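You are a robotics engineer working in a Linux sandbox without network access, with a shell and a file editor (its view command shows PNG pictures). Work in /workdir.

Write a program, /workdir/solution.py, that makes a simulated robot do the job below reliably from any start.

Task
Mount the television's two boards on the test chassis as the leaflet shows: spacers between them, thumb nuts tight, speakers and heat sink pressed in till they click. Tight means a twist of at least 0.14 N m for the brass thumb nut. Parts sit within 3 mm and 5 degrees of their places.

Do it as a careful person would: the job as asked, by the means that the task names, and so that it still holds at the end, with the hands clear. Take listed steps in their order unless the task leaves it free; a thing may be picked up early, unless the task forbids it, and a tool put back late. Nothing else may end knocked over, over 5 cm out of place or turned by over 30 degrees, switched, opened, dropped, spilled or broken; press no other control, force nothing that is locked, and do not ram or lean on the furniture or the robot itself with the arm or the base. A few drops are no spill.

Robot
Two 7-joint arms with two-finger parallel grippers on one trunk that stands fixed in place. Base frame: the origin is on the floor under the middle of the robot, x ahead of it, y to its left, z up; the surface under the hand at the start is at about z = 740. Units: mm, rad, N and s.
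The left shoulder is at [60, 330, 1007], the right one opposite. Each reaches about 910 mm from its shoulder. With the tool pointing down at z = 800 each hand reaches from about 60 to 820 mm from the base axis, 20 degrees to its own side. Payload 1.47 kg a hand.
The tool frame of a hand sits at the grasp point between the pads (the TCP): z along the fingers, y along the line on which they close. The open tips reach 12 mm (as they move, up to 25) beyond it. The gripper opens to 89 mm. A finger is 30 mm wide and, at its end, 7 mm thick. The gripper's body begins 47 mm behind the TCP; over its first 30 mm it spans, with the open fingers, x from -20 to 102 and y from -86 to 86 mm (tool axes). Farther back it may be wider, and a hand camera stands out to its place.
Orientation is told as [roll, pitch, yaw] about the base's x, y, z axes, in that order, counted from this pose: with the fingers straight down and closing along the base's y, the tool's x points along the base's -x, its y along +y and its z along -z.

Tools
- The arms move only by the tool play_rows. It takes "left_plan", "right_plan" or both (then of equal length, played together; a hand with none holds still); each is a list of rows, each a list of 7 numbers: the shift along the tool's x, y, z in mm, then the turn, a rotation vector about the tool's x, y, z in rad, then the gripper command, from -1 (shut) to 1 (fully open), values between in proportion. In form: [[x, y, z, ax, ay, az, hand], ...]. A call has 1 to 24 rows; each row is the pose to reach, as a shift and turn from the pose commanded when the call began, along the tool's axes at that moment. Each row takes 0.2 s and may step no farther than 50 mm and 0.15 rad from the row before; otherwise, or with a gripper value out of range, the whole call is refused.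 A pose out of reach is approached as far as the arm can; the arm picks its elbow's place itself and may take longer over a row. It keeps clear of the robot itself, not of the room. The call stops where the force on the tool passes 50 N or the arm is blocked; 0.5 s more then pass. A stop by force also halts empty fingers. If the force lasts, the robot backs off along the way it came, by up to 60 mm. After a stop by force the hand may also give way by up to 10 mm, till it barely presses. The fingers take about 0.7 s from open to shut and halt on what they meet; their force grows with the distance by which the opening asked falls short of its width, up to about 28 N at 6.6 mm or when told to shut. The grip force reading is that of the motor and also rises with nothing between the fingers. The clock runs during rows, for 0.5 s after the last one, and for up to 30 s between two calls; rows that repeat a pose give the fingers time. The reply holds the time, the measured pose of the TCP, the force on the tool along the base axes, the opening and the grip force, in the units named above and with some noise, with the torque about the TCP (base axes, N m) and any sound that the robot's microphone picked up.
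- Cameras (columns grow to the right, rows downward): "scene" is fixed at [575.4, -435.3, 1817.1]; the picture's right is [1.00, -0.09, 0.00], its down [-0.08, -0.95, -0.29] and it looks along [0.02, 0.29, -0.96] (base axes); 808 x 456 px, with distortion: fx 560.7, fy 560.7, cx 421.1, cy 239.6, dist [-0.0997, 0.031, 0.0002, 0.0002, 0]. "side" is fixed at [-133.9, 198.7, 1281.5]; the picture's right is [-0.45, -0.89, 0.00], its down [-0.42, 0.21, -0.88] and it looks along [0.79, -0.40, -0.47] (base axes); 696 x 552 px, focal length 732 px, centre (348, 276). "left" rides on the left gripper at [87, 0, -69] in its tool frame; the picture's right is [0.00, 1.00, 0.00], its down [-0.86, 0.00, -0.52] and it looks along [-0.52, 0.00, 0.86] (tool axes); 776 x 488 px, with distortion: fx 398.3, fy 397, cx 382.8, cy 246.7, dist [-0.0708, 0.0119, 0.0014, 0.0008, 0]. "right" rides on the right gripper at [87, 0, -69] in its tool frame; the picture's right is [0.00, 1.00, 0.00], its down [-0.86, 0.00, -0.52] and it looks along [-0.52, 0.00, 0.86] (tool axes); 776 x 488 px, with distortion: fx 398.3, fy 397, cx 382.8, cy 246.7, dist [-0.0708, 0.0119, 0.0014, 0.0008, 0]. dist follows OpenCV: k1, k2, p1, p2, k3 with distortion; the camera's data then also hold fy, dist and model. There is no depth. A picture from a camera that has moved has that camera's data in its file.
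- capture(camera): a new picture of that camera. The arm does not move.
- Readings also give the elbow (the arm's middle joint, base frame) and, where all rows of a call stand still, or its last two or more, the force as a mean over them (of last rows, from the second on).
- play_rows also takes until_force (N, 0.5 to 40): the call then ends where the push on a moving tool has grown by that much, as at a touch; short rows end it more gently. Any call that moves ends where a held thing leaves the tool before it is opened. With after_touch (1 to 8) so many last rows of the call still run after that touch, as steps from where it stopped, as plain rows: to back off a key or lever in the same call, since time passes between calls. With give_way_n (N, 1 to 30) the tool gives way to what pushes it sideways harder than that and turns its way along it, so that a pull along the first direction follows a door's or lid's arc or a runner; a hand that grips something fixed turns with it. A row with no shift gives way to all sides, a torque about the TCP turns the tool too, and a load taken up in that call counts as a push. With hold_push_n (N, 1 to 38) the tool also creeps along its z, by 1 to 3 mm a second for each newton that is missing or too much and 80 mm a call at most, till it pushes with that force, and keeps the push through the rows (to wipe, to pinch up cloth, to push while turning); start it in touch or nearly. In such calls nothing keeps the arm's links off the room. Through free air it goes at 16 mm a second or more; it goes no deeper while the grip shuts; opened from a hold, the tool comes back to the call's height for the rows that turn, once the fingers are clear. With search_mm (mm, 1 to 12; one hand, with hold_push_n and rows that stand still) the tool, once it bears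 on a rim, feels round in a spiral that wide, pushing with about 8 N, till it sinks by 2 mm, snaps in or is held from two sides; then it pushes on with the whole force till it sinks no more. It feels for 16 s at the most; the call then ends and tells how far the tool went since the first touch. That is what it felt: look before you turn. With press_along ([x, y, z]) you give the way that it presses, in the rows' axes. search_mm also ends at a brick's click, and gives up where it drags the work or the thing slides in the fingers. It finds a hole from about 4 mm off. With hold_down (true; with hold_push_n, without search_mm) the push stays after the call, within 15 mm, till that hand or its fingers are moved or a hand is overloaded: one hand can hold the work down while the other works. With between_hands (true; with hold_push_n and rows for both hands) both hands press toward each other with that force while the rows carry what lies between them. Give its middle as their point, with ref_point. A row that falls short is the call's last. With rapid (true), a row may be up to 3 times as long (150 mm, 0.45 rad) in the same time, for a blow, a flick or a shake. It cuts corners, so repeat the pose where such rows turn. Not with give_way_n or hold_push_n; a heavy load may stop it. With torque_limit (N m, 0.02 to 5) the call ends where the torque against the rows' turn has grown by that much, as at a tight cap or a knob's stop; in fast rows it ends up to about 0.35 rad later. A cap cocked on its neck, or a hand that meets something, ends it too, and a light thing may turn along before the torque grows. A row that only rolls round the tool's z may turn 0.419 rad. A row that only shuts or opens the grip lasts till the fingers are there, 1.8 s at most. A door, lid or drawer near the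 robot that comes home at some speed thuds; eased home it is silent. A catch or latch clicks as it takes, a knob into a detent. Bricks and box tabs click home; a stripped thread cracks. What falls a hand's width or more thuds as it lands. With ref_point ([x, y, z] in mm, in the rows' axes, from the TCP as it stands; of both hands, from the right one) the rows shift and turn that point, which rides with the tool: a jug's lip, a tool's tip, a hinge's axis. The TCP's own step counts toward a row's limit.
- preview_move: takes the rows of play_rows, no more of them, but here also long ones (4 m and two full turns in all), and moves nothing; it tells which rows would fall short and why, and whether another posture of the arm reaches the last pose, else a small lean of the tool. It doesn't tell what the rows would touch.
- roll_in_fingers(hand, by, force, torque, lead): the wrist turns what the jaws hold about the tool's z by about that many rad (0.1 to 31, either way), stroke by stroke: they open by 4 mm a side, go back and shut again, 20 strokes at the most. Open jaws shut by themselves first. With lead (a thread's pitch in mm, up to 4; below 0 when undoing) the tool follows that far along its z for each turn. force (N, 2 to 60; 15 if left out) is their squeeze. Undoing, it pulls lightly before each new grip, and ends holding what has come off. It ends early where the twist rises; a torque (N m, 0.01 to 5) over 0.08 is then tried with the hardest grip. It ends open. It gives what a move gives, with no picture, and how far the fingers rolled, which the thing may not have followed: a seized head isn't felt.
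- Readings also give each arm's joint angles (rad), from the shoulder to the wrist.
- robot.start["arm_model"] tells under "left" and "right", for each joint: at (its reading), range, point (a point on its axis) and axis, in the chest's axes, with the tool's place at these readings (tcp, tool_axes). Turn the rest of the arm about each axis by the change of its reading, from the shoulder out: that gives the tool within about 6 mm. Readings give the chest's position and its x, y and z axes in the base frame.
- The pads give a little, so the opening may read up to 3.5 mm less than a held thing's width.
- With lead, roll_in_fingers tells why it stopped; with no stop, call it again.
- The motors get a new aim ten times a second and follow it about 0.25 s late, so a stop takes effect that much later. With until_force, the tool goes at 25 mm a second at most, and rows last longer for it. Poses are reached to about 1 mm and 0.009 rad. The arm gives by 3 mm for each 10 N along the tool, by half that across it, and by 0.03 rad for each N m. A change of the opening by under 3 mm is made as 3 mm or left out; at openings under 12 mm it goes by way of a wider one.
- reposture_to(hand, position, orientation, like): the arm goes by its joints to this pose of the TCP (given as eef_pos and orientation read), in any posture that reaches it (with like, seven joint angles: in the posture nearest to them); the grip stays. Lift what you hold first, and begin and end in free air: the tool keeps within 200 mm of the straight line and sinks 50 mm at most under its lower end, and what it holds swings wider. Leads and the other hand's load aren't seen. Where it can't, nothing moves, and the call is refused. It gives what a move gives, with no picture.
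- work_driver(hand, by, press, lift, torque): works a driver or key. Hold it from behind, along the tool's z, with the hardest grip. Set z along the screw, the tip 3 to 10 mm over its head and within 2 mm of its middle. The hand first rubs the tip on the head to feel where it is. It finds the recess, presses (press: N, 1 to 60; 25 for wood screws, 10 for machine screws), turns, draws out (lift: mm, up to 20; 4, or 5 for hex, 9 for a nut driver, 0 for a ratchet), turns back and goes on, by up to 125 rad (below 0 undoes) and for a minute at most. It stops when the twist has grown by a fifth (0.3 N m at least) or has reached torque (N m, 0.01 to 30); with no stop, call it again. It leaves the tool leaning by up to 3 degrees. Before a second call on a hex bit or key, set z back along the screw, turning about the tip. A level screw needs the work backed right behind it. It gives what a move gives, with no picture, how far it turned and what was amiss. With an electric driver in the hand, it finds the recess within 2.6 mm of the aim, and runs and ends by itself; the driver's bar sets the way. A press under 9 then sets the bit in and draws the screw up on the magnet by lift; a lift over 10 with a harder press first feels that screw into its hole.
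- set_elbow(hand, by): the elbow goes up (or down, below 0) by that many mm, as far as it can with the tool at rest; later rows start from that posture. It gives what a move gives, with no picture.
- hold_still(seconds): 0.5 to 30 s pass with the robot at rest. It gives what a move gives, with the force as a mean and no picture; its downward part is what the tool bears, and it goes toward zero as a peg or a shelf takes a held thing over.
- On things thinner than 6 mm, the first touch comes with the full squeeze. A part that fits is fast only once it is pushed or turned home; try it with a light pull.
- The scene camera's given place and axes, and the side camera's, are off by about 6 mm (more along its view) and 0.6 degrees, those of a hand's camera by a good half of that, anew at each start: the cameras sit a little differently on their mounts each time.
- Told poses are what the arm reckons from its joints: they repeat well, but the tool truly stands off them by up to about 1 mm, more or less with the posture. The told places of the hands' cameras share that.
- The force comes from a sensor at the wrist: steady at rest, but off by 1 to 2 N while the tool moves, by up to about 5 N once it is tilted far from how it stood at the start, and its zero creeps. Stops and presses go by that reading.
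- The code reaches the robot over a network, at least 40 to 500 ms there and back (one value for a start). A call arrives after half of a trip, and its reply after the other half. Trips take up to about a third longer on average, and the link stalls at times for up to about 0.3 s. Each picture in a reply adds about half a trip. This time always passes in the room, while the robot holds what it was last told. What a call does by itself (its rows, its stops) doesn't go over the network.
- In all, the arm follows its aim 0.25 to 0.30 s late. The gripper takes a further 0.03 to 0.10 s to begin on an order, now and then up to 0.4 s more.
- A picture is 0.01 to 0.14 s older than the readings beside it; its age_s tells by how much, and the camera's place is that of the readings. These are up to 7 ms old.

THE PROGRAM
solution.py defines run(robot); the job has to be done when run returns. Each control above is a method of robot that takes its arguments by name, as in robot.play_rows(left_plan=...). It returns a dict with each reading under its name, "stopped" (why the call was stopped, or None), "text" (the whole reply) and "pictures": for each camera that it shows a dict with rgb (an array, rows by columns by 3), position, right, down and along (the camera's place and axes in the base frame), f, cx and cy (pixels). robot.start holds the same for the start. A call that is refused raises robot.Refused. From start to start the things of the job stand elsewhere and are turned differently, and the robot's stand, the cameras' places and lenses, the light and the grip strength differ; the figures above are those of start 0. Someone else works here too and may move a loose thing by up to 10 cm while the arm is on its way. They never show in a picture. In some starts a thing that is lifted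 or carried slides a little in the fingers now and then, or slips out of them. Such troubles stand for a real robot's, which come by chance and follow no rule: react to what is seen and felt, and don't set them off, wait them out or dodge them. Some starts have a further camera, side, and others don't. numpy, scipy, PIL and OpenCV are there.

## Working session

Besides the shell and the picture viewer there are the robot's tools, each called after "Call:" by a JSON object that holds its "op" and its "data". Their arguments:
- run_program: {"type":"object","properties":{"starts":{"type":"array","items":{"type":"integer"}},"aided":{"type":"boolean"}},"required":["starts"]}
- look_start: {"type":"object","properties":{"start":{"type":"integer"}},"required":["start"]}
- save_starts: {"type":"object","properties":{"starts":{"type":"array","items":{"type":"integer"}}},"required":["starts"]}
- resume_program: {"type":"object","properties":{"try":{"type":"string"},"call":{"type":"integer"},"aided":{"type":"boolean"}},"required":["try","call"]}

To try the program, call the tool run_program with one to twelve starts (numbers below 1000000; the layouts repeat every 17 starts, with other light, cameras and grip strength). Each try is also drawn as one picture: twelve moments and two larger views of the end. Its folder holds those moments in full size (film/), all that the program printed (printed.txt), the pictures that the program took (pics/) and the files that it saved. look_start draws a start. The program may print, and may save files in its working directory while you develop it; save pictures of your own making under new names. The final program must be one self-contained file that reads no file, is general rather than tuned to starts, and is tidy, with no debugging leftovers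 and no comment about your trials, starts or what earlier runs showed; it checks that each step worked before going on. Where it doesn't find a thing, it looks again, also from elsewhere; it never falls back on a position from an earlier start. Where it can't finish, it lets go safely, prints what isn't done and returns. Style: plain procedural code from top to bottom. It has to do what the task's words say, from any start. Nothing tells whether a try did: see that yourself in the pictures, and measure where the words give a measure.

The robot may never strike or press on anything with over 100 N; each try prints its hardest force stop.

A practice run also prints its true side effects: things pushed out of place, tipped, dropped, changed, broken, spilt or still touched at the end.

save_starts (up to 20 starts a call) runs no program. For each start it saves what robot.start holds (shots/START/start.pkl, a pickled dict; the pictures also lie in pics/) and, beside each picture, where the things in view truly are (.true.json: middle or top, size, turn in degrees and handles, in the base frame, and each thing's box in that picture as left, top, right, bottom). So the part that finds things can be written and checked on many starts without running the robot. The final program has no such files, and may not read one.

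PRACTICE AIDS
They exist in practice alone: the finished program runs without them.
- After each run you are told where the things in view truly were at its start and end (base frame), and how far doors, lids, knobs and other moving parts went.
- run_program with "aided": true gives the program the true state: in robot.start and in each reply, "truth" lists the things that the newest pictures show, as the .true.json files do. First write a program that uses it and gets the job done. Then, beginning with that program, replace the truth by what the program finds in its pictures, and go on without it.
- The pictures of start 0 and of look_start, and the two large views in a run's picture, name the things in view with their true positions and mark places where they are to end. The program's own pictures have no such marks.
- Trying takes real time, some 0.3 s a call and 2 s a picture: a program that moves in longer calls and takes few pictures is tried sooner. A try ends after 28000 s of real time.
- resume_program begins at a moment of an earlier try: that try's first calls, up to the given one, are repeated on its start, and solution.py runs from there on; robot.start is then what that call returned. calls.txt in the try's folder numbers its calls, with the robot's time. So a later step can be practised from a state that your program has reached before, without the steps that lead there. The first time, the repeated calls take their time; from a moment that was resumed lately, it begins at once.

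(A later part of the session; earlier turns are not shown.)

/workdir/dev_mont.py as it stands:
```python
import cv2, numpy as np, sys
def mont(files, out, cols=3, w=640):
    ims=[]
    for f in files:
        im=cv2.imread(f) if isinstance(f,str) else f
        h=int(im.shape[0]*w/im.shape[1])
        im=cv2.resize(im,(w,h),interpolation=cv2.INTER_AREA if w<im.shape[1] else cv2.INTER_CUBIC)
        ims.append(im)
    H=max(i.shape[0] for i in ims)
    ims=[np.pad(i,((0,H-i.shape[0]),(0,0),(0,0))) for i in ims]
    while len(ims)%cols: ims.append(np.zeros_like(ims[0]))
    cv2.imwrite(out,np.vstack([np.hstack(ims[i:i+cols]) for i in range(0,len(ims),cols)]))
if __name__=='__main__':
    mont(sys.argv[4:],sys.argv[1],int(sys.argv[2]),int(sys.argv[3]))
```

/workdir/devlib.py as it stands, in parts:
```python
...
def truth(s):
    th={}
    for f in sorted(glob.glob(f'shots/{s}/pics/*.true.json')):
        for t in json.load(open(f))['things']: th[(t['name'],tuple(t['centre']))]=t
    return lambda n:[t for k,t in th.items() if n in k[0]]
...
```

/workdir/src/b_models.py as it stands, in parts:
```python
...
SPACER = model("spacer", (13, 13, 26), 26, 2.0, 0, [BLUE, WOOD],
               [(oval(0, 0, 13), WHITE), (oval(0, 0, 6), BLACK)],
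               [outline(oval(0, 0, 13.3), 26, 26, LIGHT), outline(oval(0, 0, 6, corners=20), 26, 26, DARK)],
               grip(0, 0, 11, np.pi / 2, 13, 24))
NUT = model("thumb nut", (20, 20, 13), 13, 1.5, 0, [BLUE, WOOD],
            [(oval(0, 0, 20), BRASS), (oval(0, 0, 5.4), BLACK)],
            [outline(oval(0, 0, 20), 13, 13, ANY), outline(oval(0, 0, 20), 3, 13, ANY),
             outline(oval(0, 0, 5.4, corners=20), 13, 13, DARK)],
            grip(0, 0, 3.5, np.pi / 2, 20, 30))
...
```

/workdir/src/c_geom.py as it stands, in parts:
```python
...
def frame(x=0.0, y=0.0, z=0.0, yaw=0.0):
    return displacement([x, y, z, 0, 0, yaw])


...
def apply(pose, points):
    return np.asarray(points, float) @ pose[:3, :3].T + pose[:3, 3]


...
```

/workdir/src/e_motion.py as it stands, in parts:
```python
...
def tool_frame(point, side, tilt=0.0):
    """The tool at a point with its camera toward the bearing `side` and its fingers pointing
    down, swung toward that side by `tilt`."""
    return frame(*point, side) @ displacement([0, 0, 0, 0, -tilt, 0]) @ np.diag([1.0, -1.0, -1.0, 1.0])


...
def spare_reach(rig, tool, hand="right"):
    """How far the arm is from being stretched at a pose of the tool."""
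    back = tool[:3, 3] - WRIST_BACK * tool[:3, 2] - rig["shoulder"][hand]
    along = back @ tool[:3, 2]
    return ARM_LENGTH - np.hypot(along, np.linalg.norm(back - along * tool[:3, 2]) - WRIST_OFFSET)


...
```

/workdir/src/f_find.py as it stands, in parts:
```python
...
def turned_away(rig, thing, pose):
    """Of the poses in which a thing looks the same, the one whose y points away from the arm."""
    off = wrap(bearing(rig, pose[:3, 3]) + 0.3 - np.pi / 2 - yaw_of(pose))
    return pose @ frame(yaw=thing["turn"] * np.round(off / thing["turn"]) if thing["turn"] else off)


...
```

```bash
cd /workdir && sed -n 40,80p devlib.py; python3 - <<'E'
import devlib
T=devlib.truth(3)
for t in T(''): print(t)
E
cat > dev_t4.py <<'E'
import glob
exec(''.join(open(f).read() for f in sorted(glob.glob('src/[a-f]_*.py'))))
import devlib
np.set_printoptions(precision=0,suppress=True,linewidth=200)
rig=dict(shoulder=dict(right=np.array([60,-330,1007.])),table=740)
tp=lambda t:frame(*t['centre'][:2],t['foot_top_z'][0],np.radians(t['yaw']))
def clear(P,opening,others):
    best=99
    for Q,r in others:
        l=apply(np.linalg.inv(P),Q[:3,3])[:2]
        e=np.abs([abs(l[0])-opening/2-5.5,l[1]])-[5.5,15]
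        best=min(best,np.linalg.norm(np.maximum(e,0))+min(e.max(),0)-r)
    return best
for s in range(17):
    T=devlib.truth(s); B=tp(T('pegged')[0])
    sp=[tp(t) for t in T('spacer')]; nu=[tp(t) for t in T('thumb')]; hs=[tp(t) for t in T('heat')]
    out=[]
    for L,th,op in ((sp,SPACER,24),(nu,NUT,30)):
        for P in L:
            oth=[(Q,6.5) for Q in sp if Q is not P and L is sp]+[(Q,10) for Q in nu if Q is not P]+[(Q,18) for Q in hs]
            P0=turned_away(rig,th,P)
            c=[clear(P0@frame(yaw=y),op,oth) for y in (0,.4,-.4,.8,-.8,1.2,-1.2,1.57)]
            out.append(f'{c[0]:.0f}/{max(c[:5]):.0f}/{max(c):.0f}')
    print(s,' '.join(f'{o:10s}' for o in out),'spare',np.array([spare_reach(rig,tool_frame([*P[:2,3],865],0)) for P in sp+nu+hs]))
E
python3 dev_t4.py
```

```text
CAM=np.array([87.,0,-69])
def look_pose(target,dist,R):
    al=R@np.array([-0.5185,0,0.855])
    return np.asarray(target,float)-al*dist-R@CAM
def ortho(p,c,yaw,z,W,H,s=4):
    """top view of the plane z, centred on c, u to the right, v up, s px a mm"""
    u=(np.arange(int(W*s))+0.5)/s-W/2; v=H/2-(np.arange(int(H*s))+0.5)/s
    U,V=np.meshgrid(u,v); ca,sa=np.cos(yaw),np.sin(yaw)
    P=np.stack([c[0]+ca*U-sa*V,c[1]+sa*U+ca*V,np.full_like(U,z)],-1)
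    uv=project(p,P.reshape(-1,3)).reshape(*U.shape,2).astype(np.float32)
    return cv2.remap(p['rgb'],uv[...,0],uv[...,1],cv2.INTER_CUBIC)
def grid(im,W,H,s,step=10):
    im=np.ascontiguousarray(im[...,::-1]); o=im.copy()
    for a in range(-int(W/2//step)*step,int(W/2)+1,step):
        x=int((a+W/2)*s); cv2.line(o,(x,0),(x,im.shape[0]),(255,0,255),1); cv2.putText(im,str(a),(x-10,12),0,0.35,(255,255,255),1); cv2.putText(o,str(a),(x-10,12),0,0.35,(255,255,255),1)
    for a in range(-int(H/2//step)*step,int(H/2)+1,step):
        y=int((H/2-a)*s); cv2.line(o,(0,y),(im.shape[1],y),(255,0,255),1); cv2.putText(im,str(a),(2,y+4),0,0.35,(255,255,255),1); cv2.putText(o,str(a),(2,y+4),0,0.35,(255,255,255),1)
    return cv2.addWeighted(im,0.7,o,0.3,0)
import json,glob
def truth(s):
    th={}
    for f in sorted(glob.glob(f'shots/{s}/pics/*.true.json')):
        for t in json.load(open(f))['things']: th[(t['name'],tuple(t['centre']))]=t
    return lambda n:[t for k,t in th.items() if n in k[0]]
def loc(t,uv):
    a=np.radians(t['yaw']); return np.array(t['centre'][:2])+Rz(a)[:2,:2]@uv
SHO={'left':np.array([60,330.,1007]),'right':np.array([60,-330.,1007])}
def margin(h,p,z):
    d=np.asarray(p)-247*z-SHO[h]; a=d@z; b=np.linalg.norm(d-a*z)
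    return 648.8-np.hypot(a,b-76)
def toolR(al,tilt=0,roll=0):
    return Rz(al)@Ry(-tilt)@Rx(roll)@np.diag([1.,-1,-1])
{'name': 'steel test chassis', 'centre': [658.0, 35.0, 771.0], 'size': [300.0, 150.0, 62.0], 'yaw': -48.0, 'tilt': 0, 'foot_top_z': [740.0, 802.0], 'box': [213, 284, 434, 396]}
{'name': 'orange television supply board', 'centre': [794.0, -289.0, 771.0], 'size': [170.0, 120.0, 22.0], 'yaw': -44.0, 'tilt': 0, 'foot_top_z': [760.0, 782.0], 'box': [461, 264, 573, 310]}
{'name': 'green television signal board', 'centre': [894.0, -183.0, 770.0], 'size': [170.0, 120.0, 20.0], 'yaw': -44.0, 'tilt': 0, 'foot_top_z': [760.0, 780.0], 'box': [384, 250, 493, 290]}
{'name': 'white nylon spacer', 'centre': [412.0, 220.0, 761.0], 'size': [13.0, 13.0, 26.0], 'yaw': -42.0, 'tilt': 0, 'foot_top_z': [748.0, 774.0], 'box': [176, 416, 190, 444]}
{'name': 'white nylon spacer', 'centre': [489.0, 162.0, 761.0], 'size': [13.0, 13.0, 26.0], 'yaw': 106.0, 'tilt': 0, 'foot_top_z': [748.0, 774.0], 'box': [232, 380, 244, 405]}
{'name': 'white nylon spacer', 'centre': [396.0, 190.0, 761.0], 'size': [13.0, 13.0, 26.0], 'yaw': 80.0, 'tilt': 0, 'foot_top_z': [748.0, 774.0], 'box': [204, 422, 218, 450]}
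{'name': 'white nylon spacer', 'centre': [447.0, 121.0, 761.0], 'size': [13.0, 13.0, 26.0], 'yaw': -42.0, 'tilt': 0, 'foot_top_z': [748.0, 774.0], 'box': [268, 395, 281, 421]}
{'name': 'brass thumb nut', 'centre': [420.0, 147.0, 754.0], 'size': [20.0, 20.0, 13.0], 'yaw': 57.0, 'tilt': 0, 'foot_top_z': [748.0, 761.0], 'box': [243, 417, 262, 435]}
{'name': 'brass thumb nut', 'centre': [343.0, 144.0, 754.0], 'size': [20.0, 20.0, 13.0], 'yaw': -42.0, 'tilt': 0, 'foot_top_z': [748.0, 761.0], 'box': [246, 455, 267, 475]}
{'name': 'brass thumb nut', 'centre': [377.0, 113.0, 754.0], 'size': [20.0, 20.0, 13.0], 'yaw': -42.0, 'tilt': 0, 'foot_top_z': [748.0, 761.0], 'box': [276, 435, 295, 454]}
{'name': 'brass thumb nut', 'centre': [411.0, 82.0, 754.0], 'size': [20.0, 20.0, 13.0], 'yaw': -42.0, 'tilt': 0, 'foot_top_z': [748.0, 761.0], 'box': [303, 417, 321, 434]}
{'name': 'finned heat sink', 'centre': [446.0, 189.0, 756.0], 'size': [28.0, 28.0, 16.0], 'yaw': -42.0, 'tilt': 0, 'foot_top_z': [748.0, 764.0], 'box': [195, 402, 232, 430]}
{'name': 'black oblong speaker', 'centre': [475.0, 274.0, 759.0], 'size': [34.0, 90.0, 22.0], 'yaw': -42.0, 'tilt': 0, 'foot_top_z': [748.0, 770.0], 'box': [102, 383, 178, 431]}
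{'name': 'black oblong speaker', 'centre': [528.0, 217.0, 759.0], 'size': [34.0, 90.0, 22.0], 'yaw': 17.0, 'tilt': 0, 'foot_top_z': [748.0, 770.0], 'box': [152, 362, 232, 400]}
{'name': 'red t-shirt', 'centre': [638.0, 410.0, 772.0], 'corners': [[588.0, 294.0, 748.0], [677.0, 309.0, 742.0], [658.0, 531.0, 743.0], [603.0, 518.0, 744.0]], 'top_z': 851.0, 'own_corners': [[579.0, 463.0, 741.0], [636.0, 418.0, 741.0], [603.0, 306.0, 741.0], [654.0, 503.0, 741.0]], 'lies_open': 0.2, 'neck': [681.0, 335.0, 745.0], 'box': [87, 330, 141, 388]}
{'name': 'pegged parts board', 'centre': [446.0, 189.0, 748.0], 'size': [140.0, 270.0, 17.0], 'yaw': -42.0, 'tilt': 0, 'foot_top_z': [740.0, 757.0], 'box': [86, 370, 348, 500]}
0 3/10/15    4/6/6      15/24/24   14/18/18   16/18/18   7/18/24    8/13/17    9/12/21    spare [173. 171. 215. 200. 223. 273. 274. 270. 174.]
1 1/11/13    -4/-2/4    9/18/19    10/15/19   12/20/20   6/20/21    6/14/17    8/17/25    spare [127. 131. 175. 188. 183. 225. 234. 239. 135.]
2 1/11/13    2/9/13     9/18/19    26/26/26   12/20/20   6/20/21    6/14/17    7/17/24    spare [120. 132. 168. 174. 176. 218. 227. 232. 128.]
3 1/5/5      9/9/18     7/7/7      2/9/15     16/16/16   6/19/22    6/18/18    7/17/24    spare [ 62.  62.  95. 119. 116. 161. 168. 171.  68.]
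4 1/11/14    3/9/15     10/17/19   10/16/21   14/20/20   6/20/22    -2/12/15   -2/10/16   spare [106. 113. 153. 162. 159. 204. 211. 217. 110.]
5 1/11/13    3/8/14     9/17/19    11/17/21   12/19/19   7/20/22    7/14/17    14/28/29   spare [ 71.  80. 120. 129. 126. 170. 177. 191.  78.]
6 2/10/15    0/8/11     10/16/20   12/12/12   14/18/18   7/17/24    8/12/16    9/14/22    spare [111. 119. 160. 159. 162. 211. 213. 211. 113.]
7 1/11/14    9/18/21    10/18/20   0/8/8      14/20/20   18/25/33   7/14/17    8/17/24    spare [106. 122. 153. 175. 159. 215. 211. 213. 110.]
8 1/12/13    11/12/19   9/19/19    9/15/18    11/18/18   6/21/21    6/15/17    20/29/36   spare [ 43.  50.  90. 107. 100. 140. 151. 157.  52.]
9 1/10/14    3/7/13     8/15/15    8/10/10    14/19/19   24/37/37   6/13/16    8/15/22    spare [125. 129. 174. 197. 178. 214. 229. 230. 129.]
10 1/9/13     4/7/14     -2/6/9     11/14/19   9/13/13    5/13/13    4/13/13    10/14/22   spare [115. 115. 157. 164. 166. 198. 217. 215. 117.]
11 2/6/7      10/19/19   10/12/12   9/13/13    14/20/20   6/19/23    7/13/17    22/22/30   spare [ 63.  80.  98. 116. 116. 163. 168. 155.  66.]
12 9/15/15    7/13/13    17/20/20   5/11/11    3/13/20    20/22/22   15/17/17   29/38/38   spare [109. 175. 140. 209. 175. 169. 206. 244. 143.]
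13 1/11/14    21/21/29   9/17/19    11/17/21   13/19/19   7/20/23    7/14/17    24/31/39   spare [ 56.  51. 106. 113. 110. 156. 162. 166.  62.]
14 1/10/15    3/8/14     9/17/20    12/13/13   15/20/20   6/19/23    7/11/16    9/9/21     spare [133. 137. 181. 186. 186. 232. 237. 227. 136.]
15 3/9/15     3/7/8      10/16/20   13/13/13   16/18/18   7/17/24    9/12/16    26/32/40   spare [162. 170. 211. 207. 211. 262. 261. 265. 162.]
16 3/8/14     20/20/23   12/14/14   13/13/18   16/16/16   21/21/34   2/9/9      1/16/17    spare [164. 154. 226. 205. 211. 264. 245. 256. 163.]
```

```bash
cd /workdir && grep -n "match_drawing.*spacer" runs/022_start1/trace.txt | cut -c1-200; grep -n "match_drawing.*spacer" runs/022_start3/trace.txt | cut -c1-200; ls runs; du -sh runs; df -h /workdir | tail -1
```

```text
205:[320.5 494]   match_drawing view44 spacer <403.4 86.1 748.3 -47.5d> 130 -> [[0.90536153 <402.1 146.7 748.3 -47.5d>] [0.8960268 <365.3 112.9 748.3 -47.5d>] [0.86028576 <427.5 45.1 748.3 -47.5d>] [0
236:[350.4 541]   match_drawing view49 spacer <403.4 86.1 748.3 -47.5d> 130 -> [[0.89981645 <365.6 112.5 748.3 -47.5d>] [0.8597968 <427.8 44.7 748.3 -47.5d>] [0.85334665 <463.7 89.9 748.3 -47.5d>] [0.
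267:[381.0 589]   match_drawing view54 spacer <403.4 86.1 748.3 -47.5d> 130 -> [[0.8709544 <427.8 45.4 748.3 -47.5d>] [0.8307541 <463.4 90.3 748.3 -47.5d>] [0.66204363 <360.3 46.6 748.3 -47.5d>] [0.65
296:[413.9 646]   match_drawing view59 spacer <403.4 86.1 748.3 -47.5d> 130 -> [[0.8399184 <463.8 90.6 748.3 -47.5d>] [0.65818405 <397.9 80.4 748.3 -47.5d>] [0.65646166 <360.6 46.2 748.3 -47.5d>] [0.6
304:[424.9 658]   match_drawing view61 spacer <463.8 90.4 748.3 -26.6d> 130 -> [[0.901163 <464.0 90.9 748.3 -26.6d>] [0.62861603 <400.7 80.7 748.3 -26.6d>] [0.60993385 <392.8 14.7 748.3 -26.6d>] [0.57
174:[254.2 376]   match_drawing view35 spacer <419.8 159.8 748.2 -41.8d> 130 -> [[0.8913022 <395.1 189.9 748.2 -41.8d>] [0.87478906 <446.4 121.2 748.2 -41.8d>] [0.8736123 <411.1 219.8 748.2 -41.8d>] [
205:[288.2 430]   match_drawing view40 spacer <419.8 159.8 748.2 -41.8d> 130 -> [[0.8912245 <410.7 220.9 748.2 -41.8d>] [0.88716936 <445.9 122.3 748.2 -41.8d>] [0.85418755 <488.3 163.6 748.2 -41.8d>] 
236:[322.0 488]   match_drawing view45 spacer <419.8 159.8 748.2 -41.8d> 130 -> [[0.88591695 <447.0 122.0 748.2 -41.8d>] [0.8716401 <489.3 163.3 748.2 -41.8d>] [0.6478016 <347.3 145.5 748.2 -41.8d>] [
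267:[356.8 543]   match_drawing view50 spacer <419.8 159.8 748.2 -41.8d> 130 -> [[0.8651271 <489.4 162.6 748.2 -41.8d>] [0.6595789 <420.4 148.5 748.2 -41.8d>] [0.64989394 <347.7 145.1 748.2 -41.8d>] [
002_start12
003_start12
004_start12
005_start12
006_start5
007_start5
008_start12
009_start12
010_start12
011_start12
012_start12
013_start12
014_start12
015_start12
016_start12
017_start12
018_start12
019_start12
020_start0
021_start0
022_start1
022_start3
528M	runs
/dev/vda        252G  2.1G   80G   3% /
```

```bash
cd /workdir && python3 dev_geo.py 022_start1 44 59 60 61
```

```text
(no output)
```

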